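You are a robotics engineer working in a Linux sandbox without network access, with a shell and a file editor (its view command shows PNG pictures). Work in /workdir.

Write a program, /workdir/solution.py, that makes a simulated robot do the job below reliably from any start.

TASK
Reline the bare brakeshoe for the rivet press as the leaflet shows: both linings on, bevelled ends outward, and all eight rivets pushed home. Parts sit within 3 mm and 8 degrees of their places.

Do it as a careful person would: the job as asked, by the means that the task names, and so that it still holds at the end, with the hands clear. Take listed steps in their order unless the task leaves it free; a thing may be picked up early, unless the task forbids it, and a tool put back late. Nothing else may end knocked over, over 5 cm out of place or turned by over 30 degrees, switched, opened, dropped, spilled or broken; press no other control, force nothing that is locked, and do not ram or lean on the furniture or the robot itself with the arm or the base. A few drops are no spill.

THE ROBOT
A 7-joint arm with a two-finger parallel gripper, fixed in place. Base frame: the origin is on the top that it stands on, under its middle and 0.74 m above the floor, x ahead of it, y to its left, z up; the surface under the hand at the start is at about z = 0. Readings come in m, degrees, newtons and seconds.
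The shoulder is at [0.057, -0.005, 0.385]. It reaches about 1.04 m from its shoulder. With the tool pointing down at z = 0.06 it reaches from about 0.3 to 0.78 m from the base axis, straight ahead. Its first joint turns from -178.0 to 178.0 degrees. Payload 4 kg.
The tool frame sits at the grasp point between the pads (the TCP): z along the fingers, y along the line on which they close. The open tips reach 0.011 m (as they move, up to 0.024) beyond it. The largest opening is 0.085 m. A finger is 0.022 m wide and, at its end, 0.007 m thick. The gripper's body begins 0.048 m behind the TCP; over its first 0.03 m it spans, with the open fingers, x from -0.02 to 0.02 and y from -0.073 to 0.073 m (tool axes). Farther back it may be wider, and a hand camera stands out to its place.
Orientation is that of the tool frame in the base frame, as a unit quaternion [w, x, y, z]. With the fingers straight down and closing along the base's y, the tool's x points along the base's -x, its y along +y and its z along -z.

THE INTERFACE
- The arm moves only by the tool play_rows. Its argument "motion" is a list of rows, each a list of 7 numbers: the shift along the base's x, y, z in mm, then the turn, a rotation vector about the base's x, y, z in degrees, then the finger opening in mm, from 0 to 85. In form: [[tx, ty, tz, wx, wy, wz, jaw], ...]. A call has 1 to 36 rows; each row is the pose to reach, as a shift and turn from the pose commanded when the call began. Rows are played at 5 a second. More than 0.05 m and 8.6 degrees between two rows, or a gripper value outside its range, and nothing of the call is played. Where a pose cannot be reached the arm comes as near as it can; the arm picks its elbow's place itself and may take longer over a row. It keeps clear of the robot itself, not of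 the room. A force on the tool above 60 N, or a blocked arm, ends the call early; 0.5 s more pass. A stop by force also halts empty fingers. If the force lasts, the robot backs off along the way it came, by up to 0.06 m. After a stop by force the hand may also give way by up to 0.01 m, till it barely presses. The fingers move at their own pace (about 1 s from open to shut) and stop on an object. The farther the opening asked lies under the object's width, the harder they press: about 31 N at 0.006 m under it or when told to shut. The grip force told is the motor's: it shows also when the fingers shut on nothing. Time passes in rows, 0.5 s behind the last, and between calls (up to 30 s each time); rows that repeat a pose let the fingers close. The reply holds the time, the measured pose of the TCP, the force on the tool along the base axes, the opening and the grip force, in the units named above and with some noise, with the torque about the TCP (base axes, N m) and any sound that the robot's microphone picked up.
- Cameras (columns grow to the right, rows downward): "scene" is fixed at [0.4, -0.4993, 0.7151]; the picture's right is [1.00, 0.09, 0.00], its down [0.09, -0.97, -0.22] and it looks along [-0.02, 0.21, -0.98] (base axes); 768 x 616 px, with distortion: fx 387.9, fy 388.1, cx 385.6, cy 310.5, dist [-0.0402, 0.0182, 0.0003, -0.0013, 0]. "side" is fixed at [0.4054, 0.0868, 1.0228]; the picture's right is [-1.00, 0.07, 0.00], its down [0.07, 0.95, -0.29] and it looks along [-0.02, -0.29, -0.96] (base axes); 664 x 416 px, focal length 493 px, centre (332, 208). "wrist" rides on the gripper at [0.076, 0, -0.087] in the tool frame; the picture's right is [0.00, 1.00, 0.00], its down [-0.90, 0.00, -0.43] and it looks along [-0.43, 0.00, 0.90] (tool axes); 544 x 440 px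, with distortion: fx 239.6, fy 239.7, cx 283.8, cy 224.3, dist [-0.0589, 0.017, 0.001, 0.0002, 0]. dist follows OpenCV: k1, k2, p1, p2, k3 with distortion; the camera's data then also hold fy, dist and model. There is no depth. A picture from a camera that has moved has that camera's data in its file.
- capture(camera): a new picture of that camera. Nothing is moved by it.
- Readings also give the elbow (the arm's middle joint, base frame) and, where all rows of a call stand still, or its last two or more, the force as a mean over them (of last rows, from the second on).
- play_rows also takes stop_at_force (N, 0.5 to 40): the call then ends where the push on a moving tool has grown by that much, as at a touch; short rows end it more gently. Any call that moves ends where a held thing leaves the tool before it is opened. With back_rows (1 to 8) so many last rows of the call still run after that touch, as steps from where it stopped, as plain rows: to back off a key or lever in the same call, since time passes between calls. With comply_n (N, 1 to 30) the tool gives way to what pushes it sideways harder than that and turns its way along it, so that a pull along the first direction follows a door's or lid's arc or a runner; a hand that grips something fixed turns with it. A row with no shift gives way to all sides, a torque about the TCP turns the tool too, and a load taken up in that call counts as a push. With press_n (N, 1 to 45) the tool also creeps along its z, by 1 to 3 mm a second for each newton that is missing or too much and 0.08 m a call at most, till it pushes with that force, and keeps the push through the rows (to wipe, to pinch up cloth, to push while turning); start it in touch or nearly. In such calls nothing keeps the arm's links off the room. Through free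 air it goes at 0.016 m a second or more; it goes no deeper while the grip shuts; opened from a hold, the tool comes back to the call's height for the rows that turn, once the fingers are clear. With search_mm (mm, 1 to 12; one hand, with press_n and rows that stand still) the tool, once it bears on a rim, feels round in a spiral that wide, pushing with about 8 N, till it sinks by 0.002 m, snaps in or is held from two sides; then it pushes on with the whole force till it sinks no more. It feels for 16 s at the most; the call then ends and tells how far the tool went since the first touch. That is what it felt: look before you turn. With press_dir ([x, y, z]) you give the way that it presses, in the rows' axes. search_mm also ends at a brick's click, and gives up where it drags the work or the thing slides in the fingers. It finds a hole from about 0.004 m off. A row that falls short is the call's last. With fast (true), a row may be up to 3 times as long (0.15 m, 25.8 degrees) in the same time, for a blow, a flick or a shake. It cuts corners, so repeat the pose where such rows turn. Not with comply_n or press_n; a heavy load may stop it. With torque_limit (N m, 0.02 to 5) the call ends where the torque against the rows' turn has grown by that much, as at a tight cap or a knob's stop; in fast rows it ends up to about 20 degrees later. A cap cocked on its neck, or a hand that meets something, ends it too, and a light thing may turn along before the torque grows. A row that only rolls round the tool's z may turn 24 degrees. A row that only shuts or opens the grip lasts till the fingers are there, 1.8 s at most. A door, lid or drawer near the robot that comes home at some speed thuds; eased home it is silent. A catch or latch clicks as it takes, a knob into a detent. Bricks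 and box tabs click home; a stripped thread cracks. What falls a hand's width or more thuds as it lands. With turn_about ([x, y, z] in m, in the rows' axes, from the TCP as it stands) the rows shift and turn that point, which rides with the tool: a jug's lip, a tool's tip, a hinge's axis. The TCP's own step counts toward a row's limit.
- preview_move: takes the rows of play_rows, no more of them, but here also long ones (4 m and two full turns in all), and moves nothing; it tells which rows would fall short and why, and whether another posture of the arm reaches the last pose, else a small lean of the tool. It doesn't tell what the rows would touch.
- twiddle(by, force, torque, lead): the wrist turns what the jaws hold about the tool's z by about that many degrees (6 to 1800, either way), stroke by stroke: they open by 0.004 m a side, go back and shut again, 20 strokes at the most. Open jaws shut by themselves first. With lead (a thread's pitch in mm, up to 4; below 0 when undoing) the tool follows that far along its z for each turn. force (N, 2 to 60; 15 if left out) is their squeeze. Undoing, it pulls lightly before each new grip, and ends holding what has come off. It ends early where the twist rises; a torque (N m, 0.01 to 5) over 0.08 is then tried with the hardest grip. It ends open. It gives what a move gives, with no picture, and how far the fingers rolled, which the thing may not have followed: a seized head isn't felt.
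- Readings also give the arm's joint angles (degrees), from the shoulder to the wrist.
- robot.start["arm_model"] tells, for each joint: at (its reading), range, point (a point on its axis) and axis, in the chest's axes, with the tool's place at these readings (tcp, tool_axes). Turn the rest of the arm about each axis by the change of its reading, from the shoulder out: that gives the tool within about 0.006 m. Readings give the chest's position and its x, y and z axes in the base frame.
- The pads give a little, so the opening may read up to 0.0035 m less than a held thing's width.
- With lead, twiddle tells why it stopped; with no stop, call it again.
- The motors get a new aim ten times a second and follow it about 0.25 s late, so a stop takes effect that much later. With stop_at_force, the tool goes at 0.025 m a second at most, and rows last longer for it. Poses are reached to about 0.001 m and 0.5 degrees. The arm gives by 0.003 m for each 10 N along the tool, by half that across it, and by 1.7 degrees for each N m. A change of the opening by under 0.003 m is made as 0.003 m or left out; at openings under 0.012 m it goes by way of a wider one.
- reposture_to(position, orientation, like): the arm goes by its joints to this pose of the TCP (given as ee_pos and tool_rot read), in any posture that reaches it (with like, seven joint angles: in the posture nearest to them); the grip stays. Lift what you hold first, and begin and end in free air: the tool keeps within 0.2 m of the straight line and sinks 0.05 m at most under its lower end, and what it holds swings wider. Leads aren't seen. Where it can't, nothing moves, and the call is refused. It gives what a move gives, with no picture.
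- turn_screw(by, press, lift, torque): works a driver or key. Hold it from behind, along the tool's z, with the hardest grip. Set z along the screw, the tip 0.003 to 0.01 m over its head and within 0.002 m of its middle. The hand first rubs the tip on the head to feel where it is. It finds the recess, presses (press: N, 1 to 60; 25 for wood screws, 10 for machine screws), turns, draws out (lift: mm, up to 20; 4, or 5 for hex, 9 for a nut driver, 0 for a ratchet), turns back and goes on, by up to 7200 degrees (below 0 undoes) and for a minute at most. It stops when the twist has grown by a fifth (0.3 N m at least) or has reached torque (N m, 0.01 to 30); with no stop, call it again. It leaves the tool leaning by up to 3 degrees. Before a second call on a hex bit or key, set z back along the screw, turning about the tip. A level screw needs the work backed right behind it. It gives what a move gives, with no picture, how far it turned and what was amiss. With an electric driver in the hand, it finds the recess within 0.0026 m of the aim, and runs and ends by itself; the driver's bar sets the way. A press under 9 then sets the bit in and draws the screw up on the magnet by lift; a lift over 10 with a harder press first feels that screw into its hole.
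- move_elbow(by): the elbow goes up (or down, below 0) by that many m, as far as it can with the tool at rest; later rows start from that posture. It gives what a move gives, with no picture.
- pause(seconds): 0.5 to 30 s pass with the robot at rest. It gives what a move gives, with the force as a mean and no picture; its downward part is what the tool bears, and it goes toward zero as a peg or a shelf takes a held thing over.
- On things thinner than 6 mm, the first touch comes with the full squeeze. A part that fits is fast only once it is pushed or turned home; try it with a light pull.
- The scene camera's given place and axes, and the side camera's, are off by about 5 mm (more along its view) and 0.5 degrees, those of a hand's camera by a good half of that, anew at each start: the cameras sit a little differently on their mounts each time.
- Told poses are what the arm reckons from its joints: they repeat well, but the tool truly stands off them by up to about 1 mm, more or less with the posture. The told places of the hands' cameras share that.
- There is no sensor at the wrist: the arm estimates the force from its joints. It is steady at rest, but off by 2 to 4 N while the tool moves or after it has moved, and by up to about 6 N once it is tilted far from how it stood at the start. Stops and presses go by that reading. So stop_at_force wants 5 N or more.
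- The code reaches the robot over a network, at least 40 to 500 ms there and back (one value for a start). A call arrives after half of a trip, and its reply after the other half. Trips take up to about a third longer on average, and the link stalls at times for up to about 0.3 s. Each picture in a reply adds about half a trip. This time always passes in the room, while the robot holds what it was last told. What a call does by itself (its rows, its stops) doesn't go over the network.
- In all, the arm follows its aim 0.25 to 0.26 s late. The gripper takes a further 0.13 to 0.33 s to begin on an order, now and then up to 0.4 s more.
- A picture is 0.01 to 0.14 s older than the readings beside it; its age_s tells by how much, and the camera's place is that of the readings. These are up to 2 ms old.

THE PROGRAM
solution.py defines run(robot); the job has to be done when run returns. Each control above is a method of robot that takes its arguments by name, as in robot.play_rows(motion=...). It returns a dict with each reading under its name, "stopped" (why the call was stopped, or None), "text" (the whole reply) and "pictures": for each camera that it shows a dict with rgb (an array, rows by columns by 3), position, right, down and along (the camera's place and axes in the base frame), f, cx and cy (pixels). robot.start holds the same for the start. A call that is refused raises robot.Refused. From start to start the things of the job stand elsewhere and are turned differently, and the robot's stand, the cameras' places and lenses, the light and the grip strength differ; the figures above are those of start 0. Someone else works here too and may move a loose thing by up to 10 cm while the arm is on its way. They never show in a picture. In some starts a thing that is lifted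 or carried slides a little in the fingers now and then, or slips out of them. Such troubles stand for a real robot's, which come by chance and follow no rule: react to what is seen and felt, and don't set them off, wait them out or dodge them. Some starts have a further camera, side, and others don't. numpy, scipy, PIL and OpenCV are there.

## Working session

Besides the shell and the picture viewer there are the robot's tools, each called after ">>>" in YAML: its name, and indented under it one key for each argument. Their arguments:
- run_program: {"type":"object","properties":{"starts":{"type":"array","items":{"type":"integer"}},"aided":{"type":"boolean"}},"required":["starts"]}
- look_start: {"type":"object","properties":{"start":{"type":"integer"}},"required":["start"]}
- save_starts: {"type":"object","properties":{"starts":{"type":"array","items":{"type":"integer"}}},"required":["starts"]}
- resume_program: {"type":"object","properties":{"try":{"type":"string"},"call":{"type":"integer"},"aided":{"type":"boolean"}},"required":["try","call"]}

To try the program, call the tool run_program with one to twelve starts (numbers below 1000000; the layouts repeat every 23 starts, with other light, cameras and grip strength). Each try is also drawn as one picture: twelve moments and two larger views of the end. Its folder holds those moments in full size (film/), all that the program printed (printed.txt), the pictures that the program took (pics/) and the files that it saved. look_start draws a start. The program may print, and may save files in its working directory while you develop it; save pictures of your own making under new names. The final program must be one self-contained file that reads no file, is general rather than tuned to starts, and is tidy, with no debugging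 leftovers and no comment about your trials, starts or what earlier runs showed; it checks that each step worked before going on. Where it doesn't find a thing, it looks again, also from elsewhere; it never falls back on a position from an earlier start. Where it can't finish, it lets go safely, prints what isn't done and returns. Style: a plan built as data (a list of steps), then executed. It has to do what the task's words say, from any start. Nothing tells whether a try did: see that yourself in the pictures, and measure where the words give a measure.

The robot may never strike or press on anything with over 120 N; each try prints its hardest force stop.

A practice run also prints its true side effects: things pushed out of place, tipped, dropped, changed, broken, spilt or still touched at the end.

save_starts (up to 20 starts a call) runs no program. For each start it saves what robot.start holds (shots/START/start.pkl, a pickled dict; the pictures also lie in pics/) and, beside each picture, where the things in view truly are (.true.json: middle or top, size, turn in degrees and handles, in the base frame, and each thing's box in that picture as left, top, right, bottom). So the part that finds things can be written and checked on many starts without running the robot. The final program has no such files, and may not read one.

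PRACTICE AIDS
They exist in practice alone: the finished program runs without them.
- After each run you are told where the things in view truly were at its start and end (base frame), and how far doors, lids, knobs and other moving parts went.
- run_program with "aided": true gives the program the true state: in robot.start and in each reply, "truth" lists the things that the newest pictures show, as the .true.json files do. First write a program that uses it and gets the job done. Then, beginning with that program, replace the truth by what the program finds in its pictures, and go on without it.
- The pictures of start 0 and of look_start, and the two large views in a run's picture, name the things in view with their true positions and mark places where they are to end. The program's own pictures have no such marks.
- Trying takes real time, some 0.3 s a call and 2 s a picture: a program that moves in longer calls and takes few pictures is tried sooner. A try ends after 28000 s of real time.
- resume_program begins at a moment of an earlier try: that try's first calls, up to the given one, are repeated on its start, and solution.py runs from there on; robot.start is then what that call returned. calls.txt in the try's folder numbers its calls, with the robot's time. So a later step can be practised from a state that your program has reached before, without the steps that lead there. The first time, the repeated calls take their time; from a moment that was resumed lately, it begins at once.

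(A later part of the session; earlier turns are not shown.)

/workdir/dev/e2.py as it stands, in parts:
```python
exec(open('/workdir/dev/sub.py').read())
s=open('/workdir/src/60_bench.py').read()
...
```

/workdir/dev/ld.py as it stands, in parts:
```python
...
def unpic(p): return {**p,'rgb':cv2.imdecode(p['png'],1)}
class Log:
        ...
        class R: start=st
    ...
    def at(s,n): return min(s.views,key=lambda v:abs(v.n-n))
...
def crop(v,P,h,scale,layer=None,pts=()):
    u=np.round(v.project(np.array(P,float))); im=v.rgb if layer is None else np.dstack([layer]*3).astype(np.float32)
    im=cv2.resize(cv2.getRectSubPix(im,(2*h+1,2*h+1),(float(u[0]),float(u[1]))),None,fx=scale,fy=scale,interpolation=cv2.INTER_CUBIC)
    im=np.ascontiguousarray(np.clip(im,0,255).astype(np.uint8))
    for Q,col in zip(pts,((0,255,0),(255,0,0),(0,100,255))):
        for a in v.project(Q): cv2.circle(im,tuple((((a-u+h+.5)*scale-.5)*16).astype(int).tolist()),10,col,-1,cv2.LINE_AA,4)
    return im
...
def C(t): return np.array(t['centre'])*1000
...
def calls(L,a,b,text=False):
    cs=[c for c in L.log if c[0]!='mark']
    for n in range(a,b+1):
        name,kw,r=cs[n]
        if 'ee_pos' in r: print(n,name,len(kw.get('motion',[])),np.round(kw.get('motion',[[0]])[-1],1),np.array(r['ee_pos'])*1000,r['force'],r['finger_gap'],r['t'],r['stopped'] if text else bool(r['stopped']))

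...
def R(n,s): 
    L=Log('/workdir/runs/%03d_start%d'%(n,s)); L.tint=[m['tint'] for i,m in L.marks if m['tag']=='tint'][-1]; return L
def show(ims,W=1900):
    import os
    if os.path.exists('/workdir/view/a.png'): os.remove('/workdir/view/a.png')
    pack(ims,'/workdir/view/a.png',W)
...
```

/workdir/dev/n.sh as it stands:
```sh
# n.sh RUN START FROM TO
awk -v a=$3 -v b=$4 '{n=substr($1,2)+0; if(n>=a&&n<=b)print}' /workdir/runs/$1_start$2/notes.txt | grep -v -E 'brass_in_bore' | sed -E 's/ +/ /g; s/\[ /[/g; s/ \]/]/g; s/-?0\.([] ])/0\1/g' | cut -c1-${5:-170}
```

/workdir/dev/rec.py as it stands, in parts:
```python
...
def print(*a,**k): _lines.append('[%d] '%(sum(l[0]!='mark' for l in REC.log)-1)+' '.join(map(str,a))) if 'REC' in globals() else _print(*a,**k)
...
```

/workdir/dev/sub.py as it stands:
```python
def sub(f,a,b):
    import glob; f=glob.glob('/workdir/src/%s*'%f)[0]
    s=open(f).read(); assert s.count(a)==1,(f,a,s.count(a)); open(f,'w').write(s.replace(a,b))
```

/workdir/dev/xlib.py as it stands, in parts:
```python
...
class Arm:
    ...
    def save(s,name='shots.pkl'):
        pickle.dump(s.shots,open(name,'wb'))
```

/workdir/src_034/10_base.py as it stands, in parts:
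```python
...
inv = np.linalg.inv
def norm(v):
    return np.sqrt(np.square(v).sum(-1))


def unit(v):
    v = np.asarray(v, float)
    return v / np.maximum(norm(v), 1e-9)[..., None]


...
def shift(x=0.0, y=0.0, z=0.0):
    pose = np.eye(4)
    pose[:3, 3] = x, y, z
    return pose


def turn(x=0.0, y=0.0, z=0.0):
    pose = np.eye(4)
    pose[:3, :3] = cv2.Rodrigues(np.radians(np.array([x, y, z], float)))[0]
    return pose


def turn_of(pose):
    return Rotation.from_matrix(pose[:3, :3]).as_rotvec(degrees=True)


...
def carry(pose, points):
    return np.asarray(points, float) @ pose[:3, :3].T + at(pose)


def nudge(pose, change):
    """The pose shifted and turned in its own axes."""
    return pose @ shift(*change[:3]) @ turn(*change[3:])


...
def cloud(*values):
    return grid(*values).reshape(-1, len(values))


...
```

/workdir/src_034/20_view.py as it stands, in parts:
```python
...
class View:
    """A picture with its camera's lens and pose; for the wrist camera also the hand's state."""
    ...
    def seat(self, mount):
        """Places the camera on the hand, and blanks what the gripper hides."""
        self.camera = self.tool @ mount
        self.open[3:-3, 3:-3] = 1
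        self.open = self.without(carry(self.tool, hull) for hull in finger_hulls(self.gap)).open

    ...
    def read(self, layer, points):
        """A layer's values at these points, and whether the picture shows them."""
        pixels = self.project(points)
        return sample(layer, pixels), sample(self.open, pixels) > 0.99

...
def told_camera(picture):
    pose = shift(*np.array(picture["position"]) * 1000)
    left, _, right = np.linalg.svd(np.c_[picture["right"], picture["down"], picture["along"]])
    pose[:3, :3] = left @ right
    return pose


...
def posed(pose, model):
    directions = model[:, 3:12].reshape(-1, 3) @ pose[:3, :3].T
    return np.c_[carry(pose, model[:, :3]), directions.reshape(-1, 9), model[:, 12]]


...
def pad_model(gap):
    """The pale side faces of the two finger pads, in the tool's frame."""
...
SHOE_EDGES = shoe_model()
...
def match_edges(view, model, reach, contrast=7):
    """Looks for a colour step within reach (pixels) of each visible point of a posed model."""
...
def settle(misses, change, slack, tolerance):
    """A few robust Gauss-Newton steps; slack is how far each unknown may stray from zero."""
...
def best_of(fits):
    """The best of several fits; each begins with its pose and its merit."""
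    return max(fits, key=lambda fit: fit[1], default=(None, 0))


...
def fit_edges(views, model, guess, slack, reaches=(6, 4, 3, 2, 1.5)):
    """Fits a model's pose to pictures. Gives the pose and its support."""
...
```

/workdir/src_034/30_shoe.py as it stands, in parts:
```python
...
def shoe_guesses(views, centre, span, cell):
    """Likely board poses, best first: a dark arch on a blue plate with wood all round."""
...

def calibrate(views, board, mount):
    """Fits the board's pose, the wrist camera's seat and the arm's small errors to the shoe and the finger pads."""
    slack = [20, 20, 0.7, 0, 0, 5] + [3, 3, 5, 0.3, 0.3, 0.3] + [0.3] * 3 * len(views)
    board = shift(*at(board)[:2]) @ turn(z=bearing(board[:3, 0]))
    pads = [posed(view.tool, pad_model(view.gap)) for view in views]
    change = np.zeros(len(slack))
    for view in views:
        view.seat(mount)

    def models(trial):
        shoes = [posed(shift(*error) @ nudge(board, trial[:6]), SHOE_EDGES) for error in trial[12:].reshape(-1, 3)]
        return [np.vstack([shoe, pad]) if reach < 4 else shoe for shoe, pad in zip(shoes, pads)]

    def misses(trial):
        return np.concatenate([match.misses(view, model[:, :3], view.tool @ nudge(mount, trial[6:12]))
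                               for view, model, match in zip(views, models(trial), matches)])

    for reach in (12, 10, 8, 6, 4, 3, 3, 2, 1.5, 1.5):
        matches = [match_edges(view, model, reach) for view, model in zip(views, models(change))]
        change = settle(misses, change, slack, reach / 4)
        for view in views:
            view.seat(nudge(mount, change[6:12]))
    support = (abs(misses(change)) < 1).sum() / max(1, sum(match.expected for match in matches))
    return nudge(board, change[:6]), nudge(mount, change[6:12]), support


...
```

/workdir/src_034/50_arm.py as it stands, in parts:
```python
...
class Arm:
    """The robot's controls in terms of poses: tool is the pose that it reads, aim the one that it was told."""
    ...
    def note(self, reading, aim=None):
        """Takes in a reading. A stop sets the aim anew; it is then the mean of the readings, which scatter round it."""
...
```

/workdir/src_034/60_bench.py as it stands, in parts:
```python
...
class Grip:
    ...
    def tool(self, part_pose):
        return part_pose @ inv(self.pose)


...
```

>>> run_program:
  starts: [5001,5012,5025,5038,5044,5066,5073,5091]
  aided: true

```text
start 5001: the program ran to its end; ended at 541 s after 347 calls; force stops 0; side effects: none; picture: runs/035_start5001/film.png
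truly, at the start (base frame, m): brake lining middle [0.235, 0.683, 0.022], turned -33.0 degrees; lining rivet middle [0.418, 0.591, 0.024], turned 111.0 degrees; lining rivet middle [0.417, 0.635, 0.024], turned 109.0 degrees; lining rivet middle [0.424, 0.689, 0.024], turned 71.0 degrees; lining rivet middle [0.413, 0.558, 0.024], turned -64.0 degrees; brake lining middle [0.21, 0.06, 0.023], turned 95.0 degrees; lining rivet middle [0.365, -0.04, 0.012], turned -55.0 degrees; lining rivet middle [0.436, 0.094, 0.024], turned 48.0 degrees; lining rivet middle [0.332, -0.036, 0.012], turned -60.0 degrees; lining rivet middle [0.275, 0.072, 0.024], turned 48.0 degrees; bare brakeshoe middle [0.265, 0.33, 0.054], turned -90.0 degrees; lining board middle [0.305, 0.33, 0.011], turned -90.0 degrees; lining leaflet middle [0.56, 0.363, 0.133], turned -90.0 degrees
truly, at the end (base frame, m): brake lining middle [0.365, 0.376, 0.023], turned 67.0 degrees; lining rivet middle [0.418, 0.591, 0.024], turned 111.0 degrees; lining rivet middle [0.417, 0.635, 0.024], turned 109.0 degrees; lining rivet middle [0.424, 0.689, 0.024], turned 71.0 degrees; lining rivet middle [0.413, 0.558, 0.024], turned -64.0 degrees; brake lining middle [0.265, 0.393, 0.081], turned 90.0 degrees; lining rivet middle [0.365, -0.04, 0.012], turned -55.0 degrees; lining rivet middle [0.436, 0.094, 0.024], turned 48.0 degrees; lining rivet middle [0.332, -0.036, 0.012], turned -60.0 degrees; lining rivet middle [0.275, 0.072, 0.024], turned 48.0 degrees; bare brakeshoe middle [0.265, 0.33, 0.054], turned -90.0 degrees; lining board middle [0.305, 0.33, 0.011], turned -90.0 degrees
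CRASH ).f_code.co_name; r=f(*a,**k); globals()['_who']=who
                                            ~^^^^^^^^
  File "solution.py", line 1796, in choose
    if 'within reach' in str(e): raise RuntimeError(e)
                                 ^^^^^^^^^^^^^^^^^^^^^
RuntimeError: no lining is within reach

start 5012: the program ran to its end; ended at 575 s after 320 calls; force stops 0; side effects: none; picture: runs/035_start5012/film.png
truly, at the start (base frame, m): brake lining middle [0.167, 0.536, 0.018], turned 51.0 degrees; lining rivet middle [0.407, 0.571, 0.024], turned -22.0 degrees; lining rivet middle [0.302, 0.535, 0.024], turned -171.0 degrees; lining rivet middle [0.436, 0.514, 0.024], turned -148.0 degrees; lining rivet middle [0.315, 0.6, 0.024], turned -153.0 degrees; brake lining middle [0.23, 0.016, 0.023], turned -90.0 degrees; lining rivet middle [0.384, 0.053, 0.024], turned -39.0 degrees; lining rivet middle [0.424, -0.027, 0.024], turned 113.0 degrees; lining rivet middle [0.401, -0.084, 0.012], turned -143.0 degrees; lining rivet middle [0.342, -0.038, 0.024], turned 47.0 degrees; bare brakeshoe middle [0.265, 0.28, 0.054], turned -90.0 degrees; lining board middle [0.305, 0.28, 0.011], turned -90.0 degrees; lining leaflet middle [0.581, 0.272, 0.133], turned -90.0 degrees
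truly, at the end (base frame, m): brake lining middle [0.145, 0.308, 0.018], turned 91.0 degrees; lining rivet middle [0.407, 0.571, 0.024], turned -22.0 degrees; lining rivet middle [0.302, 0.535, 0.024], turned -171.0 degrees; lining rivet middle [0.436, 0.514, 0.024], turned -148.0 degrees; lining rivet middle [0.315, 0.6, 0.024], turned -153.0 degrees; brake lining middle [0.265, 0.343, 0.081], turned 90.0 degrees; lining rivet middle [0.384, 0.053, 0.024], turned -39.0 degrees; lining rivet middle [0.424, -0.027, 0.024], turned 113.0 degrees; lining rivet middle [0.401, -0.084, 0.012], turned -143.0 degrees; lining rivet middle [0.342, -0.038, 0.024], turned 47.0 degrees; bare brakeshoe middle [0.265, 0.28, 0.054], turned -90.0 degrees; lining board middle [0.305, 0.28, 0.011], turned -90.0 degrees
CRASH ).f_code.co_name; r=f(*a,**k); globals()['_who']=who
                                            ~^^^^^^^^
  File "solution.py", line 1796, in choose
    if 'within reach' in str(e): raise RuntimeError(e)
                                 ^^^^^^^^^^^^^^^^^^^^^
RuntimeError: no lining is within reach

start 5025: the program ran to its end; ended at 666 s after 380 calls; force stops 0; side effects: none; picture: runs/035_start5025/film.png
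truly, at the start (base frame, m): brake lining middle [0.557, 0.324, 0.017], turned 104.0 degrees; lining rivet middle [0.622, 0.165, 0.024], turned -55.0 degrees; lining rivet middle [0.701, 0.063, 0.012], turned 28.0 degrees; lining rivet middle [0.713, 0.161, 0.024], turned -78.0 degrees; lining rivet middle [0.66, 0.171, 0.024], turned -112.0 degrees; brake lining middle [0.173, -0.131, 0.023], turned -128.0 degrees; lining rivet middle [0.235, -0.28, 0.024], turned 176.0 degrees; lining rivet middle [0.347, -0.271, 0.024], turned -25.0 degrees; lining rivet middle [0.118, -0.244, 0.012], turned -26.0 degrees; lining rivet middle [0.273, -0.339, 0.024], turned -58.0 degrees; lining leaflet middle [0.591, -0.21, 0.133], turned -136.0 degrees; lining board middle [0.414, -0.018, 0.011], turned -135.0 degrees; bare brakeshoe middle [0.385, 0.011, 0.054], turned -135.0 degrees; blue shorts middle [0.05, -0.368, 0.033], its own corners (two of the hem, then the upper outer ends) [[0.007, -0.398, 0.001], [0.094, -0.478, 0.001], [0.181, -0.411, 0.003], [0.094, -0.286, 0.003]], the middle of its top edge [0.117, -0.411, 0.001], 18% lying open
truly, at the end (base frame, m): brake lining middle [0.483, -0.027, 0.023], turned 36.0 degrees; lining rivet middle [0.622, 0.165, 0.024], turned -55.0 degrees; lining rivet middle [0.701, 0.063, 0.012], turned 28.0 degrees; lining rivet middle [0.713, 0.161, 0.024], turned -78.0 degrees; lining rivet middle [0.66, 0.171, 0.024], turned -112.0 degrees; brake lining middle [0.43, 0.055, 0.081], turned 45.0 degrees; lining rivet middle [0.235, -0.28, 0.024], turned 176.0 degrees; lining rivet middle [0.347, -0.271, 0.024], turned -25.0 degrees; lining rivet middle [0.118, -0.244, 0.012], turned -26.0 degrees; lining rivet middle [0.273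, -0.339, 0.024], turned -58.0 degrees; bare brakeshoe middle [0.385, 0.011, 0.054], turned -135.0 degrees; lining board middle [0.414, -0.018, 0.011], turned -135.0 degrees
CRASH ).f_code.co_name; r=f(*a,**k); globals()['_who']=who
                                            ~^^^^^^^^
  File "solution.py", line 1796, in choose
    if 'within reach' in str(e): raise RuntimeError(e)
                                 ^^^^^^^^^^^^^^^^^^^^^
RuntimeError: no lining is within reach

start 5038: the program ran to its end; ended at 835 s after 463 calls; force stops 0; side effects: none; picture: runs/035_start5038/film.png
truly, at the start (base frame, m): brake lining middle [0.614, 0.339, 0.02], turned -15.0 degrees; lining rivet middle [0.771, 0.155, 0.024], turned 6.0 degrees; lining rivet middle [0.77, 0.286, 0.012], turned -36.0 degrees; lining rivet middle [0.708, 0.289, 0.024], turned -115.0 degrees; lining rivet middle [0.74, 0.189, 0.024], turned -94.0 degrees; brake lining middle [0.218, -0.089, 0.023], turned -125.0 degrees; lining rivet middle [0.384, -0.244, 0.024], turned -53.0 degrees; lining rivet middle [0.399, -0.197, 0.024], turned -146.0 degrees; lining rivet middle [0.303, -0.118, 0.024], turned 91.0 degrees; lining rivet middle [0.351, -0.225, 0.024], turned 105.0 degrees; lining leaflet middle [0.756, -0.049, 0.133], turned -136.0 degrees; bare brakeshoe middle [0.456, 0.081, 0.054], turned -135.0 degrees; lining board middle [0.484, 0.053, 0.011], turned -135.0 degrees
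truly, at the end (base frame, m): brake lining middle [0.376, 0.206, 0.011], turned 30.0 degrees; lining rivet middle [0.772, 0.155, 0.024], turned 6.0 degrees; lining rivet middle [0.77, 0.286, 0.012], turned -36.0 degrees; lining rivet middle [0.708, 0.289, 0.024], turned -115.0 degrees; lining rivet middle [0.74, 0.189, 0.024], turned -94.0 degrees; brake lining middle [0.501, 0.125, 0.081], turned 45.0 degrees; lining rivet middle [0.384, -0.244, 0.024], turned -53.0 degrees; lining rivet middle [0.399, -0.197, 0.024], turned -146.0 degrees; lining rivet middle [0.303, -0.118, 0.024], turned 91.0 degrees; lining rivet middle [0.351, -0.225, 0.024], turned 105.0 degrees; bare brakeshoe middle [0.456, 0.081, 0.054], turned -135.0 degrees; lining board middle [0.484, 0.053, 0.011], turned -135.0 degrees
CRASH ).f_code.co_name; r=f(*a,**k); globals()['_who']=who
                                            ~^^^^^^^^
  File "solution.py", line 1796, in choose
    if 'within reach' in str(e): raise RuntimeError(e)
                                 ^^^^^^^^^^^^^^^^^^^^^
RuntimeError: no lining is within reach

start 5044: the program ran to its end; ended at 2455 s after 1635 calls; force stops 0; side effects: none; picture: runs/035_start5044/film.png
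truly, at the start (base frame, m): brake lining middle [0.219, 0.626, 0.019], turned -134.0 degrees; lining rivet middle [0.331, 0.535, 0.024], turned -52.0 degrees; lining rivet middle [0.346, 0.601, 0.024], turned -128.0 degrees; lining rivet middle [0.414, 0.546, 0.024], turned -112.0 degrees; lining rivet middle [0.384, 0.59, 0.024], turned -81.0 degrees; brake lining middle [0.23, 0.016, 0.023], turned -90.0 degrees; lining rivet middle [0.393, 0.038, 0.024], turned 166.0 degrees; lining rivet middle [0.374, -0.065, 0.024], turned 79.0 degrees; lining rivet middle [0.329, -0.094, 0.005], turned -151.0 degrees; lining rivet middle [0.262, -0.079, 0.024], turned 87.0 degrees; bare brakeshoe middle [0.265, 0.28, 0.054], turned -90.0 degrees; lining board middle [0.305, 0.28, 0.011], turned -90.0 degrees; lining leaflet middle [0.566, 0.234, 0.133], turned -88.0 degrees
truly, at the end (base frame, m): brake lining middle [0.219, 0.626, 0.019], turned -134.0 degrees; lining rivet middle [0.331, 0.535, 0.024], turned -52.0 degrees; lining rivet middle [0.346, 0.601, 0.024], turned -128.0 degrees; lining rivet middle [0.414, 0.546, 0.024], turned -112.0 degrees; lining rivet middle [0.384, 0.59, 0.024], turned -81.0 degrees; brake lining middle [0.23, 0.016, 0.023], turned -90.0 degrees; lining rivet middle [0.393, 0.038, 0.024], turned 166.0 degrees; lining rivet middle [0.374, -0.065, 0.024], turned 79.0 degrees; lining rivet middle [0.329, -0.094, 0.005], turned -151.0 degrees; lining rivet middle [0.262, -0.079, 0.024], turned 87.0 degrees; bare brakeshoe middle [0.265, 0.28, 0.054], turned -90.0 degrees; lining board middle [0.305, 0.28, 0.011], turned -90.0 degrees; lining leaflet middle [0.566, 0.234, 0.133], turned -88.0 degrees

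start 5066: the program ran to its end; ended at 367 s after 208 calls; force stops 0; side effects: none; picture: runs/035_start5066/film.png
truly, at the start (base frame, m): brake lining middle [0.156, 0.605, 0.017], turned -89.0 degrees; lining rivet middle [0.273, 0.568, 0.024], turned 134.0 degrees; lining rivet middle [0.367, 0.623, 0.024], turned -172.0 degrees; lining rivet middle [0.306, 0.607, 0.024], turned -47.0 degrees; lining rivet middle [0.453, 0.522, 0.012], turned -158.0 degrees; brake lining middle [0.23, 0.016, 0.023], turned -90.0 degrees; lining rivet middle [0.364, 0.002, 0.024], turned 134.0 degrees; lining rivet middle [0.328, -0.051, 0.024], turned 127.0 degrees; lining rivet middle [0.423, -0.062, 0.024], turned -133.0 degrees; lining rivet middle [0.4, -0.013, 0.024], turned 167.0 degrees; lining leaflet middle [0.56, 0.197, 0.133], turned -89.0 degrees; bare brakeshoe middle [0.265, 0.28, 0.054], turned -90.0 degrees; lining board middle [0.305, 0.28, 0.011], turned -90.0 degrees
truly, at the end (base frame, m): brake lining middle [0.366, 0.331, 0.023], turned 81.0 degrees; lining rivet middle [0.273, 0.568, 0.024], turned 134.0 degrees; lining rivet middle [0.367, 0.623, 0.024], turned -172.0 degrees; lining rivet middle [0.306, 0.607, 0.024], turned -47.0 degrees; lining rivet middle [0.453, 0.522, 0.012], turned -158.0 degrees; brake lining middle [0.146, 0.123, 0.018], turned -48.0 degrees; lining rivet middle [0.364, 0.002, 0.024], turned 134.0 degrees; lining rivet middle [0.328, -0.051, 0.024], turned 127.0 degrees; lining rivet middle [0.423, -0.062, 0.024], turned -133.0 degrees; lining rivet middle [0.4, -0.013, 0.024], turned 167.0 degrees; blue shorts middle [0.296, -0.224, 0.033], its own corners (two of the hem, then the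 upper outer ends) [[0.287, -0.276, 0.001], [0.404, -0.271, 0.001], [0.418, -0.163, 0.003], [0.269, -0.136, 0.003]], the middle of its top edge [0.374, -0.207, 0.001], 18% lying open; lining leaflet middle [0.56, 0.197, 0.133], turned -89.0 degrees; lining board middle [0.305, 0.28, 0.011], turned -90.0 degrees; bare brakeshoe middle [0.265, 0.28, 0.054], turned -90.0 degrees
CRASH ).f_code.co_name; r=f(*a,**k); globals()['_who']=who
                                            ~^^^^^^^^
  File "solution.py", line 1796, in choose
    if 'within reach' in str(e): raise RuntimeError(e)
                                 ^^^^^^^^^^^^^^^^^^^^^
RuntimeError: no lining is within reach

start 5073: the program ran to its end; ended at 507 s after 279 calls; force stops 0; side effects: none; picture: runs/035_start5073/film.png
truly, at the start (base frame, m): brake lining middle [0.515, 0.273, 0.017], turned -46.0 degrees; lining rivet middle [0.63, 0.228, 0.024], turned 23.0 degrees; lining rivet middle [0.652, 0.064, 0.024], turned 169.0 degrees; lining rivet middle [0.676, 0.088, 0.024], turned 165.0 degrees; lining rivet middle [0.658, 0.213, 0.024], turned -47.0 degrees; brake lining middle [0.188, -0.135, 0.023], turned 51.0 degrees; lining rivet middle [0.189, -0.274, 0.024], turned 157.0 degrees; lining rivet middle [0.216, -0.296, 0.024], turned -127.0 degrees; lining rivet middle [0.334, -0.286, 0.024], turned 91.0 degrees; lining rivet middle [0.255, -0.309, 0.024], turned -2.0 degrees; lining leaflet middle [0.594, -0.217, 0.133], turned -134.0 degrees; lining board middle [0.414, -0.018, 0.011], turned -135.0 degrees; bare brakeshoe middle [0.385, 0.011, 0.054], turned -135.0 degrees
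truly, at the end (base frame, m): brake lining middle [0.483, -0.03, 0.023], turned 31.0 degrees; lining rivet middle [0.63, 0.228, 0.024], turned 23.0 degrees; lining rivet middle [0.652, 0.064, 0.024], turned 169.0 degrees; lining rivet middle [0.676, 0.088, 0.024], turned 165.0 degrees; lining rivet middle [0.658, 0.213, 0.024], turned -47.0 degrees; brake lining middle [0.431, 0.055, 0.081], turned 45.0 degrees; lining rivet middle [0.189, -0.274, 0.024], turned 157.0 degrees; lining rivet middle [0.216, -0.296, 0.024], turned -127.0 degrees; lining rivet middle [0.334, -0.286, 0.024], turned 91.0 degrees; lining rivet middle [0.255, -0.309, 0.024], turned -2.0 degrees; bare brakeshoe middle [0.385, 0.011, 0.054], turned -135.0 degrees; lining board middle [0.414, -0.018, 0.011], turned -135.0 degrees
CRASH ).f_code.co_name; r=f(*a,**k); globals()['_who']=who
                                            ~^^^^^^^^
  File "solution.py", line 1796, in choose
    if 'within reach' in str(e): raise RuntimeError(e)
                                 ^^^^^^^^^^^^^^^^^^^^^
RuntimeError: no lining is within reach

start 5091: the program ran to its end; ended at 664 s after 355 calls; force stops 0; side effects: none; picture: runs/035_start5091/film.png
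truly, at the start (base frame, m): brake lining middle [0.213, 0.626, 0.023], turned 30.0 degrees; lining rivet middle [0.401, 0.619, 0.024], turned -51.0 degrees; lining rivet middle [0.305, 0.68, 0.024], turned 93.0 degrees; lining rivet middle [0.443, 0.663, 0.024], turned 85.0 degrees; lining rivet middle [0.351, 0.669, 0.024], turned 58.0 degrees; brake lining middle [0.236, 0.098, 0.023], turned 93.0 degrees; lining rivet middle [0.387, 0.067, 0.024], turned 99.0 degrees; lining rivet middle [0.454, 0.019, 0.012], turned -20.0 degrees; lining rivet middle [0.363, -0.016, 0.024], turned 150.0 degrees; lining rivet middle [0.319, -0.002, 0.024], turned 149.0 degrees; bare brakeshoe middle [0.265, 0.33, 0.054], turned -90.0 degrees; lining board middle [0.305, 0.33, 0.011], turned -90.0 degrees; lining leaflet middle [0.576, 0.338, 0.133], turned -89.0 degrees
truly, at the end (base frame, m): brake lining middle [0.265, 0.393, 0.081], turned 90.0 degrees; lining rivet middle [0.401, 0.619, 0.024], turned -51.0 degrees; lining rivet middle [0.305, 0.68, 0.024], turned 93.0 degrees; lining rivet middle [0.443, 0.663, 0.024], turned 85.0 degrees; lining rivet middle [0.351, 0.669, 0.024], turned 58.0 degrees; brake lining middle [0.266, 0.267, 0.081], turned -90.0 degrees; lining rivet middle [0.387, 0.067, 0.024], turned 99.0 degrees; lining rivet middle [0.454, 0.019, 0.012], turned -20.0 degrees; lining rivet middle [0.363, -0.016, 0.024], turned 150.0 degrees; lining rivet middle [0.319, -0.002, 0.024], turned 149.0 degrees; bare brakeshoe middle [0.265, 0.33, 0.054], turned -90.0 degrees; lining board middle [0.305, 0.33, 0.011], turned -90.0 degrees; lining leaflet middle [0.576, 0.338, 0.133], turned -89.0 degrees
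```

```bash
cd /workdir; sh dev/n.sh 035 5044 0 70 200 | head -20; grep -v '>' runs/035_start5044/notes.txt | head -12 | cut -c1-120; ls runs/035_start5044/pics | head -60 | grep png | tr '\n' ' '; python - <<'E'
from PIL import Image
import glob
F=sorted(glob.glob('/workdir/runs/035_start5044/pics/0[01]*wrist.png'))[7:15]
M=Image.new('RGB',(4*408,2*330))
for i,f in enumerate(F): M.paste(Image.open(f).resize((408,330)),(i%4*408,i//4*330))
M.save('/workdir/view/b.png')
E
```

```text
[0] == STEP find shoe t=0
[7] find_shoe>fit_edges [1.3 0.9 1.6] [-0.1 0.3 -0.3] sup 0.88
[17] travel>raise_elbow [93. 35. 54. 123. -39. 46. -72.] [78. 29. 32. 122. -24. 39. -88.]
[20] find_shoe>calibrate (array([260 , 282.5, -0.7]), '[0.3 -0.2 1.6] [-0.2 0 0.3]', '0.54')
[24] travel>raise_elbow [11. 29. -54. 95. 25. 69. 110] [39. 20 -11. 96. 4. 65. 129.]
[27] find_shoe>fit_edges [1.8 1.9 3.9] [-0.1 0 -2.1] sup 0.21
[31] travel>raise_elbow [13. 45. 41. 92. -31. 60 57.] [-3. 40 15. 91. -11. 55. 40]
[38] travel>raise_elbow [20 46. 54. 100 -42. 61. -88.] [2. 38. 22. 100 -19. 51. -109.]
[41] find_shoe>calibrate (array([504. , -96.2, 0.1]), '[0.3 0.8 -0.8] [-0.1 0.4 0.3]', '0.26')
[45] travel>raise_elbow [7. 33. -63. 95. 31. 72. 104.] [26. 22. -29. 95. 12. 66. 122.]
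[57] find_shoe>fit_edges [4.2 1.6 1.5] [-0.2 0.4 -0.3] sup 0.87
[69] find_shoe>calibrate (array([260.2, 282.3, -0.8]), '[0.4 -0.4 1.7] [-0.3 0 0.5]', '0.56')
[0] == STEP find shoe t=0
[151] find shoe: the shoe is nowhere to be seen
[152] == STEP find shoe t=229
[307] find shoe: the shoe is nowhere to be seen
[308] == STEP find shoe t=463
[468] find shoe: the shoe is nowhere to be seen
[469] == STEP find shoe t=707
[625] find shoe: the shoe is nowhere to be seen
[626] == STEP find shoe t=941
[798] find shoe: the shoe is nowhere to be seen
[799] == STEP find shoe t=1201
[958] find shoe: the shoe is nowhere to be seen
000_scene.png 000_side.png 000_wrist.png 002_scene.png 003_wrist.png 004_side.png 007_wrist.png 011_wrist.png 014_wrist.png 018_wrist.png 023_wrist.png 032_wrist.png 035_wrist.png 040_wrist.png 044_wrist.png 049_wrist.png 058_wrist.png 063_scene.png 064_wrist.png 065_side.png 068_wrist.png 072_wrist.png 076_wrist.png 079_wrist.png 083_wrist.png 092_wrist.png 095_wrist.png 099_wrist.png 1003_wrist.png 1006_wrist.png 
```

View /workdir/view/b.png

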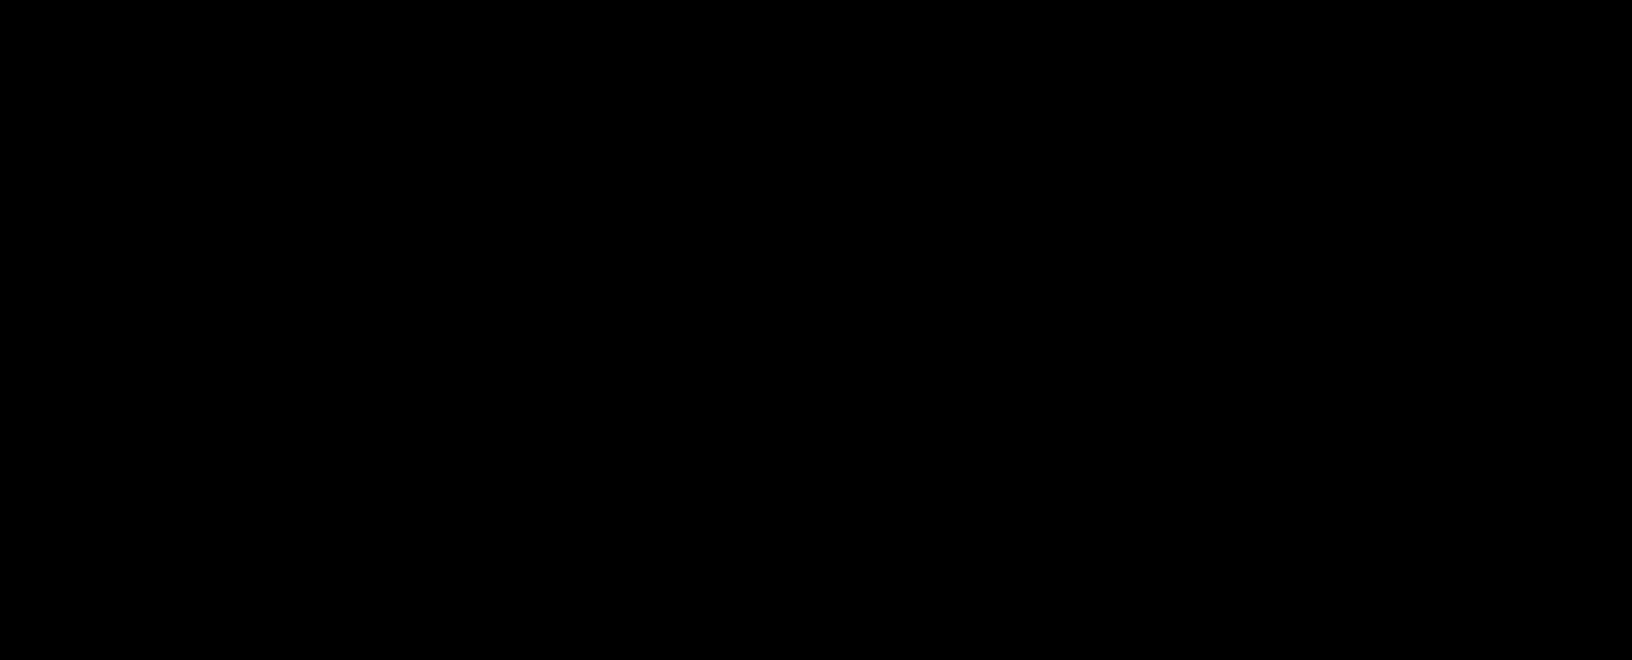

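```bash
cd /workdir && cat > dev/t58.py <<'E'
# collects the calibration pictures of all dev runs
exec(open('/workdir/dev/ld.py').read())
import os
os.makedirs('/tmp/cal',exist_ok=True); seen=set()
for d in sorted(glob.glob('runs/0[234]*'))[::-1]:
    s=d.split('start')[1]
    if s in seen or not os.path.exists(d+'/log.pkl') or d[5:8]<'024': continue
    seen.add(s)
    if os.path.exists('/tmp/cal/%s.pkl'%s): continue
    log=pickle.load(open(d+'/log.pkl','rb')); k=[i for i,c in enumerate(log) if c[0]=='mark' and c[1]['tag']=='cal'][0]
    pickle.dump(log[:k+1],open('/tmp/cal/%s.pkl'%s,'wb'))
print(len(seen))
E
cat >> dev/ld.py <<'E'
def calcase(s):
    log=pickle.load(open('/tmp/cal/%s.pkl'%s,'rb'))
    class Rb: start=log[0][2]
    A=Arm(Rb); V=[]; T=[t for c in log for t in c[2].get('truth') or [] if 'brakeshoe' in t['name']]
    for nm,kw,r in log[1:]:
        if 'ee_pos' in r: A.note(r)
        if nm=='capture' and kw['camera']=='wrist': p=unpic(r['pictures']['wrist']); V.append(View(p,A.tool,A.gap,A.mount)); V[-1].told=told_camera(p); V[-1].joints=A.joints
        if nm=='mark' and kw['tag']=='shoe': g=kw['pose']; k=len(V)-1
    return V[k:],g,A.mount,T and shift(*C(T[0])[:2])@turn(z=T[0]['yaw'])
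E
OMP_NUM_THREADS=1 python dev/t58.py; cat > dev/t59.py <<'E'
exec(open('/workdir/dev/ld.py').read())
V,g,M,T=calcase(sys.argv[1]); B,m,sup=calibrate(V,g,M); print(at(g),at(B),at(T),sup)
for v in V:
    p,s=fit_edges([v],SHOE_EDGES,B,(9,9,9,.1,.1,1),(12,10,8,6,4,3,2,1.5)); e=inv(v.tool@M)@v.told
    print(np.round(v.joints),'own fit',at(p)-at(T),round(s,2),'told-tool',at(v.told)-at(v.tool@M),turn_of(e))
show([crop(v,carry(B,(0,0,60)),220,1,pts=[posed(B,SHOE_EDGES)[:,:3],posed(v.tool,pad_model(v.gap))[:,:3]]) for v in V],1400)
E
OMP_NUM_THREADS=1 python dev/t59.py 5044
```

```text
39
[257.89 281.69   1.56] [259.98 282.54  -0.74] [265. 280.   0.] 0.5414407436096049
[ 33.  18.  -2. 114.  -8.  51. 110.] own fit [-5.16  1.46  0.02] 0.88 told-tool [ 0.5  -0.74  0.03] [ 0.06  0.01 -0.07]
[ 64.  30.  10. 113.  -7.  43.  50.] own fit [-4.5   3.8  -1.62] 0.84 told-tool [ 0.42 -1.03  0.08] [0.03 0.02 0.01]
[ 78.  29.  33. 124. -31.  38. -22.] own fit [ 1.35  2.16 -1.18] 0.38 told-tool [-0.62 -1.29  0.03] [-0.02 -0.09  0.02]
[ 93.  35.  54. 123. -39.  46. -72.] own fit [ 5.09 -2.38 -1.24] 0.82 told-tool [-0.79 -1.49  0.21] [-0.09 -0.13 -0.  ]
[ 81.  22.   6. 134.  21.  23. -95.] own fit [-8.44  2.47  0.14] 0.32 told-tool [-0.14 -1.61 -0.03] [-0.01 -0.11 -0.02]
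```

View /workdir/view/a.png

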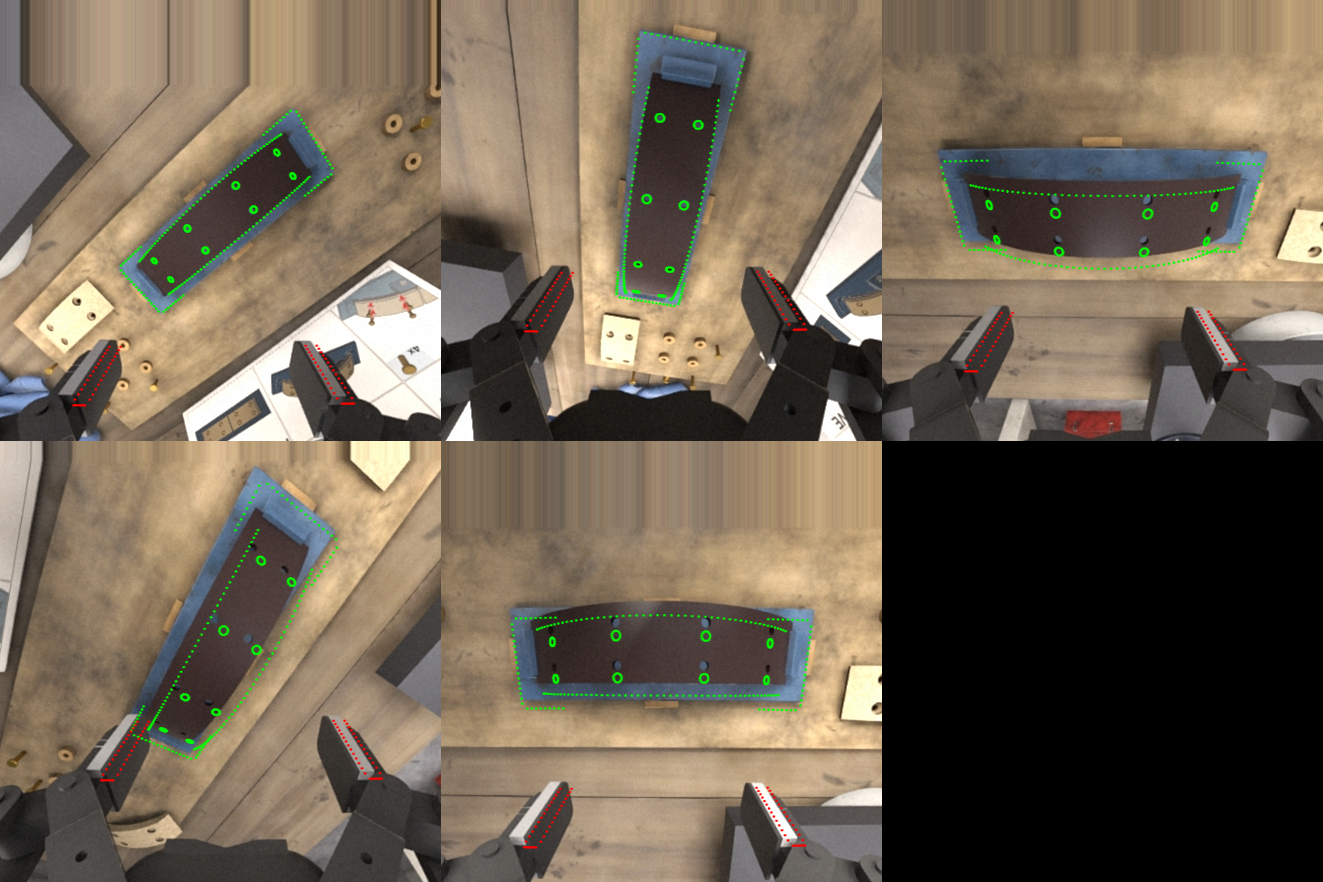

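```bash
cd /workdir && cat > /tmp/e.py <<'E'
exec(open('/workdir/dev/sub.py').read())
sub(30,'''def calibrate(''','''def sighting(view, board):
    """The board's pose as one picture shows it, even if the camera sits well off its told place."""
    starts = [board @ shift(*offset) for offset in cloud((-14, 0, 14), range(-21, 22, 7))]
    return best_of(fit_edges([view], SHOE_EDGES, start, (20, 20, 8, 0.5, 0.5, 3), (10, 8, 5, 3, 2)) for start in starts)[0]


def calibrate(''')
sub(30,'''    for reach in (12, 10, 8, 6, 4, 3, 3, 2, 1.5, 1.5):
        matches = [match_edges(view, model, reach) for view, model in zip(views, models(change))]
        change = settle(misses, change, slack, reach / 4)
''','''    sightings = [match_edges(view, posed(sighting(view, board), SHOE_EDGES), 2) for view in views]
    for reach in (40, 12, 8, 6, 4, 3, 3, 2, 1.5, 1.5):
        matches = sightings if reach > 8 else [match_edges(*pair, reach) for pair in zip(views, models(change))]
        change = settle(misses, change, slack, reach / 4)
''')
E
cat > dev/t60.py <<'E'
exec(open('/workdir/dev/ld.py').read())
from multiprocessing import Pool
def one(s):
    V,g,M,T=calcase(s); t=time.process_time(); B,m,sup=calibrate(V,g,M); t=time.process_time()-t; out=[]; rng=np.random.default_rng(int(s))
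    for size in (6,9,12):
        M2=nudge(m,np.r_[unit(rng.normal(size=2))*size,rng.normal()*5,rng.normal(size=3)*.4]); V[0].seat(M2)
        g2=fit_edges(V[:1],SHOE_EDGES,shoe_guesses(V[:1],at(B),270,3)[0],(20,20,4,.5,.5,5))[0]
        B2,m2,s2=calibrate(V,g2,M2); out+=[norm(at(B2)-at(B)),norm(at(m2)-at(m))]
    return [int(s),sup,norm((at(B)-at(T))[:2]),*at(inv(M)@m),t,*out]
with Pool(2) as P: A=np.array(P.map(one,[f[9:-4] for f in glob.glob('/tmp/cal/*.pkl')]))
print('sup, err, mount xyz, time'); print(np.percentile(A[:,1:7],(0,10,50,90,100),axis=0).T, A[:,3:6].std(0)); print('bad',(A[:,7::2]>.5).sum(0),(A[:,8::2]>1.2).sum(0),A[:,7:].max(0))
E
OMP_NUM_THREADS=1 python dev/t60.py; python /tmp/e.py; OMP_NUM_THREADS=1 python dev/t60.py
```

```text
sup, err, mount xyz, time
[[ 0.54  0.91  0.92  0.94  0.95]
 [ 0.11  0.23  0.55  1.03  5.63]
 [-3.04 -1.77  0.1   2.47  3.92]
 [-4.47 -1.54  0.48  2.88  3.17]
 [-5.9  -3.61  0.37  4.58 11.66]
 [ 0.3   0.31  0.32  0.33  0.35]] [1.69 1.76 3.63]
bad [16 24 35] [14 25 33] [10.55  9.57 12.12 14.14 14.49 15.81]
sup, err, mount xyz, time
[[ 0.9   0.91  0.92  0.94  0.95]
 [ 0.08  0.21  0.51  0.94  1.55]
 [-3.04 -1.77  0.1   2.56  4.04]
 [-4.47 -1.54  0.73  2.93  3.17]
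 [-5.9  -3.61  0.37  4.58 11.66]
 [ 1.64  1.69  1.9   2.05  2.22]] [1.79 1.8  3.65]
bad [0 0 0] [0 1 0] [0.37 0.86 0.47 1.25 0.42 0.94]
```

```bash
cd /workdir && cat > dev/t61.py <<'E'
exec(open('/workdir/dev/ld.py').read())
import re
for d in sorted(glob.glob('runs/%s_*'%sys.argv[1])):
    N=open(d+'/notes.txt').read().split('\n')
    if not any('DROPPED' in l for l in N): continue
    log=pickle.load(open(d+'/log.pkl','rb')); cs=[c for c in log if c[0]!='mark']; B=inv([c[1]['board'] for c in log if c[0]=='mark' and c[1]['tag']=='cal'][0]); print(d[5:],end=': ')
    for l in N:
        if 'DROPPED' in l:
            n=int(re.match(r'\[(\d+)\]',l).group(1)); tr=lambda a,b:[t for c in cs[a:b] for t in c[2].get('truth') or [] if 'brake lining' in t['name'] and c[0]=='capture']
            new=[t for t in tr(n+1,n+22) if all(norm(C(t)-C(o))>1.2 for o in tr(0,n))]
            print([(*carry(B,C(t)).round().astype(int).tolist(),t['tilt']) for t in new][-1:],end=' ')
        elif l[:1]=='[' and '>' not in l[:40] and '== STEP' not in l and '!!' not in l and 'test drop' not in l: print('\n     ',l[:90],end=' ')
    print()
E
OMP_NUM_THREADS=1 python dev/t61.py 035; for s in 5001 5012 5025 5038 5066 5073; do grep '>survey' runs/035_start$s/notes.txt | tail -7 | grep -o ' l\[[^]]*\][0-9]*' | tr -s ' ' | tr '\n' ' '; echo; done
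```

```text
035_start5001: [(-98, -1, 66, 32)] [(-81, -1, 76, 26)] [(-47, 99, 23, 180)] [(-82, 0, 76, 26)] 
      [347] Traceback (most recent call last): 
035_start5012: [(-95, -87, 23, 0)] [(-63, -10, 81, 23)] [(-28, -119, 18, 165)] [(-82, -9, 76, 26)] 
      [320] Traceback (most recent call last): 
035_start5025: 
      [57] lay lining left: the lining did not come up 
      [82] lay lining left: stopped in row 12: the held thing left the tool; the commanded pose  [(-42, 96, 23, 180)] [(-63, 10, 81, 23)] [(-82, 14, 76, 26)] 
      [380] Traceback (most recent call last): 
035_start5038: [(-32, -132, 28, 90)] [(-9, -91, 23, 0)] 
      [141] lay lining left: the fingers met something beside the lining 
      [182] lay lining left: the lining did not come up [(-42, -83, 23, 0)] 
      [258] lay lining left: the fingers met something beside the lining [(-48, 89, 23, 0)] 
      [463] Traceback (most recent call last): 
035_start5066: [(-51, 102, 23, 180)] 
      [101] lay lining left: stopped in row 17: the held thing left the tool; the commanded pose 
      [208] Traceback (most recent call last): 
035_start5073: [(-82, 1, 76, 26)] [(-40, 98, 23, 180)] 
      [140] lay lining left: the lining is not where it was [(-64, 1, 81, 23)] 
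      [279] Traceback (most recent call last): 
035_start5091: [(-145, -75, 23, 1)] [(-73, -83, 23, 0)] [(-35, 97, 23, 0)] [(-60, 84, 23, 0)] [(62, 1, 81, 23)] 
      [355] The shoe is relined. 
 l[-86 1 87]26 
 l[-86 -10 86]26 
 l[-87 14 86]25 
 l[-47 87 34]0 

 l[-67 1 92]22 
```

```bash
cd /workdir && sh dev/n.sh 035 5025 46 82 150 | grep -v -E "travel>|survey"; sh dev/n.sh 035 5038 130 380 150 | grep -E "choose|lay lining left:|DROPP|pick_up>touch True" | head -40; grep -h 'confirm_shoe>fit_edges' -B1 runs/02[45]_*/notes.txt | grep -A1 refit_held | grep confirm | sed -E 's/.*edges \[([^]]*)\].*/\1/' | python -c "
import sys,numpy as np
A=np.loadtxt(sys.stdin); print(len(A),np.percentile(abs(A),(50,90,100),axis=0))"
```

```text
[47] == STEP lay lining left t=75
[48] fetch>choose lining at [-343.1 -99.7 29.6] tilt 5 cost 1.2 lam -0 w56 stop None j [36. 64. 0 71. 6. 47. 64.]
[51] refit>fit_lining [0.5 -0.3 -0.9] [0.2 -0.1 0.2] sup 0.95
[53] pick_up>touch False left 0.0
[54] pick_up>grip 44 gap 56.1
[55] !! play_rows 93.8 stopped in row 9: the held thing left the tool; the commanded pose is now the measured one []
[55] pick_up>touch True left 7.8
[57] lay lining left: the lining did not come up
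[72] == STEP lay lining left t=119
[73] fetch>choose lining at [-343.2 -99.6 28.4] tilt 5 cost 2.8 lam -24 w56 stop None j [23. 62. 0 80 -31. 39. 104.]
[76] refit>fit_lining [-0.5 -0.3 0.1] [0 -0.5 0] sup 0.95
[78] pick_up>touch False left 0.0
[79] pick_up>grip 44 gap 56.1
[80] pick_up>touch False left 0.1
[82] !! play_rows 140.2 stopped in row 12: the held thing left the tool; the commanded pose is now the measured one []
[82] lay lining left: stopped in row 12: the held thing left the tool; the commanded pose is now the measured one
[134] fetch>choose lining at [-7.2 -92.1 34.4] tilt 0 cost 4.1 lam -10 w56 stop None j [23. 49. 0 138. 3. -17. 1.]
[141] lay lining left: the fingers met something beside the lining
[171] fetch>choose lining at [-5.3 -85.4 34.6] tilt 1 cost 13.5 lam -0 w56 stop (array([0., 112., 35.]), '') j [31. 50 0 123. 52. 12. -49.]
[180] pick_up>touch True left 17.4
[182] lay lining left: the lining did not come up
[212] fetch>choose lining at [-5.8 -90.2 34.6] tilt 0 cost 13.9 lam -10 w56 stop None j [21. 49. 0 137. 8. -16. 5.]
[222] DROPPED 0 [-18.3 -89.4 148.]
[222] lay lining left: test drop
[253] fetch>choose lining at [-41.1 -83.9 34.8] tilt 0 cost 13.1 lam -0 w56 stop (array([0., 112., 35.]), '') j [33. 50 0 117. 43. 15. -34.]
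[258] pick_up>touch True left 3.9
[258] lay lining left: the fingers met something beside the lining
[288] fetch>choose lining at [-41.2 -83.9 34.4] tilt 0 cost 15.3 lam -0 w56 stop (array([0., 112., 35.]), '') j [33. 50 0 117. 43. 15. -34.]
[316] fetch>choose lining at [0 112. 34.7] tilt 0 cost 0.9 lam -0 w56 stop None j [0 53. 0 101. -1. 26. 46.]
[326] DROPPED 0 [-63.6 88.3 151.8]
[326] lay lining left: test drop
[356] fetch>choose lining at [-47.3 87.4 34.2] tilt 1 cost 11.7 lam -46 w56 stop None j [-25. 63. 0 118. 76. -47. 1.]
48 [[0.3  0.3  0.  ]
 [0.63 0.6  0.  ]
 [1.5  0.9  0.  ]]
```

```bash
cd /workdir && sh dev/n.sh 035 5038 135 141 210 | tail -4; sh dev/n.sh 035 5038 172 182 210 | tail -6;  sh dev/n.sh 035 5038 254 258 210 | tail -4; sh dev/n.sh 035 5038 356 400 170 | grep -v "travel>" | head -22; cat > /tmp/a.py <<'E'
exec(open('/workdir/dev/ld.py').read())
L=R(35,5038); calls(L,140,141); calls(L,177,180); calls(L,257,258)
ims=[L.at(n).rgb[::2,::2] for n in (139,176,256)]+[L.at(n).rgb[::2,::2] for n in (385,388,391)]
show(ims,1700)
E
OMP_NUM_THREADS=1 python /tmp/a.py
```

```text
[138] refit>fit_lining [0.4 0.2 0.5] [-0.1 -0.3 0.1] sup 0.93
[141] pick_up>touch False left 3.5
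[141] lay lining left: the fingers met something beside the lining
[175] refit>fit_lining [0.2 0.1 0.6] [-0.6 -0.5 0.1] sup 0.92
[177] pick_up>touch False left 0.1
[179] pick_up>grip 44 gap 48.5
[180] !! play_rows 314.6 stopped in row 6: the held thing left the tool; the commanded pose is now the measured one []
[180] pick_up>touch True left 17.4
[182] lay lining left: the lining did not come up
[256] refit>fit_lining [0.6 0.1 0.2] [0.2 -0.5 0] sup 0.94
[258] pick_up>touch True left 3.9
[258] lay lining left: the fingers met something beside the lining
[356] fetch>choose lining at [-47.3 87.4 34.2] tilt 1 cost 11.7 lam -46 w56 stop None j [-25. 63. 0 118. 76. -47. 1.]
[359] refit>fit_lining [0.1 0 1.2] [-0.4 0.2 0.1] sup 0.94
[361] pick_up>touch False left 0.1
[362] pick_up>grip 44 gap 55.9
[363] pick_up>touch False left 0.0
[367] inspect_load>refit_held [0.3 -0.2 -0.9] [-0.2 -0.2 -0.3] True sup 0.89
[367] confirm_shoe>fit_edges [0.6 0.3 0] [0 0 -0.1] sup 0.76
[370] inspect_load>refit_held [0.1 -0.1 -0.2] [0.1 -0.1 0] True sup 0.95
[372] lower>touch True left 8.4
[380] untwist>unwind [18. 14. 0 132. 0 12. 83.]
[382] check_side>find_linings ['[-0.1 -1. -0.6] [0.2 0.1 0.2]']
[382] confirm_shoe>fit_edges [0.3 -0.1 0] [0 0 0] sup 0.62
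[382] check_side>misfit 1.19 0.52
[382] == STEP lay lining right t=682
[395] choose>survey [290 110]: r[248 31 34]0 r[236 155 34]0 r[280 177 34]0 r[290 140 34]1 r[-275 124 34]2 r[-274 173 34]0 r[-325 32 34]0 r[-367 78 22]1
140 play_rows 9 [ -0.  -0. -18.   0.  -0.   0.  67.] [367.6 136.9  47.6] [-0.2, 3.1, 9.1] 0.0729 248.8 False
141 pause 0 [0] [367.6 136.9  47.6] [-0.1, 2.8, 8.8] 0.0729 250.1 False
177 play_rows 9 [  1.9  -2.6 -17.8  -0.   -0.   -0.   67. ] [398.  146.2  41.8] [-0.6, 1.3, 0.2] 0.0703 305.4 False
178 play_rows 3 [ 0.  0.  0.  0. -0. -0. 44.] [399.3 145.5  44.8] [0.9, -0.9, 5.7] 0.0485 311.5 False
179 pause 0 [0] [399.3 145.5  44.8] [0.8, -1.0, 5.8] 0.0485 312.8 False
180 play_rows 13 [-2.9  4.2 27.5  0.  -0.  -0.  44. ] [396.7 148.8  55. ] [0.7, 2.2, 0.4] 0.0448 314.6 True
257 play_rows 2 [ 1.7 -0.9 -9.6  0.4 -0.2  0.  67. ] [421.4 173.6  59.4] [-1.5, 2.8, -1.3] 0.0673 457.6 False
258 play_rows 9 [  2.2  -2.4 -17.7  -0.   -0.    0.   67. ] [423.9 171.5  45.7] [-1.8, 2.1, 0.2] 0.0673 460.0 True
```

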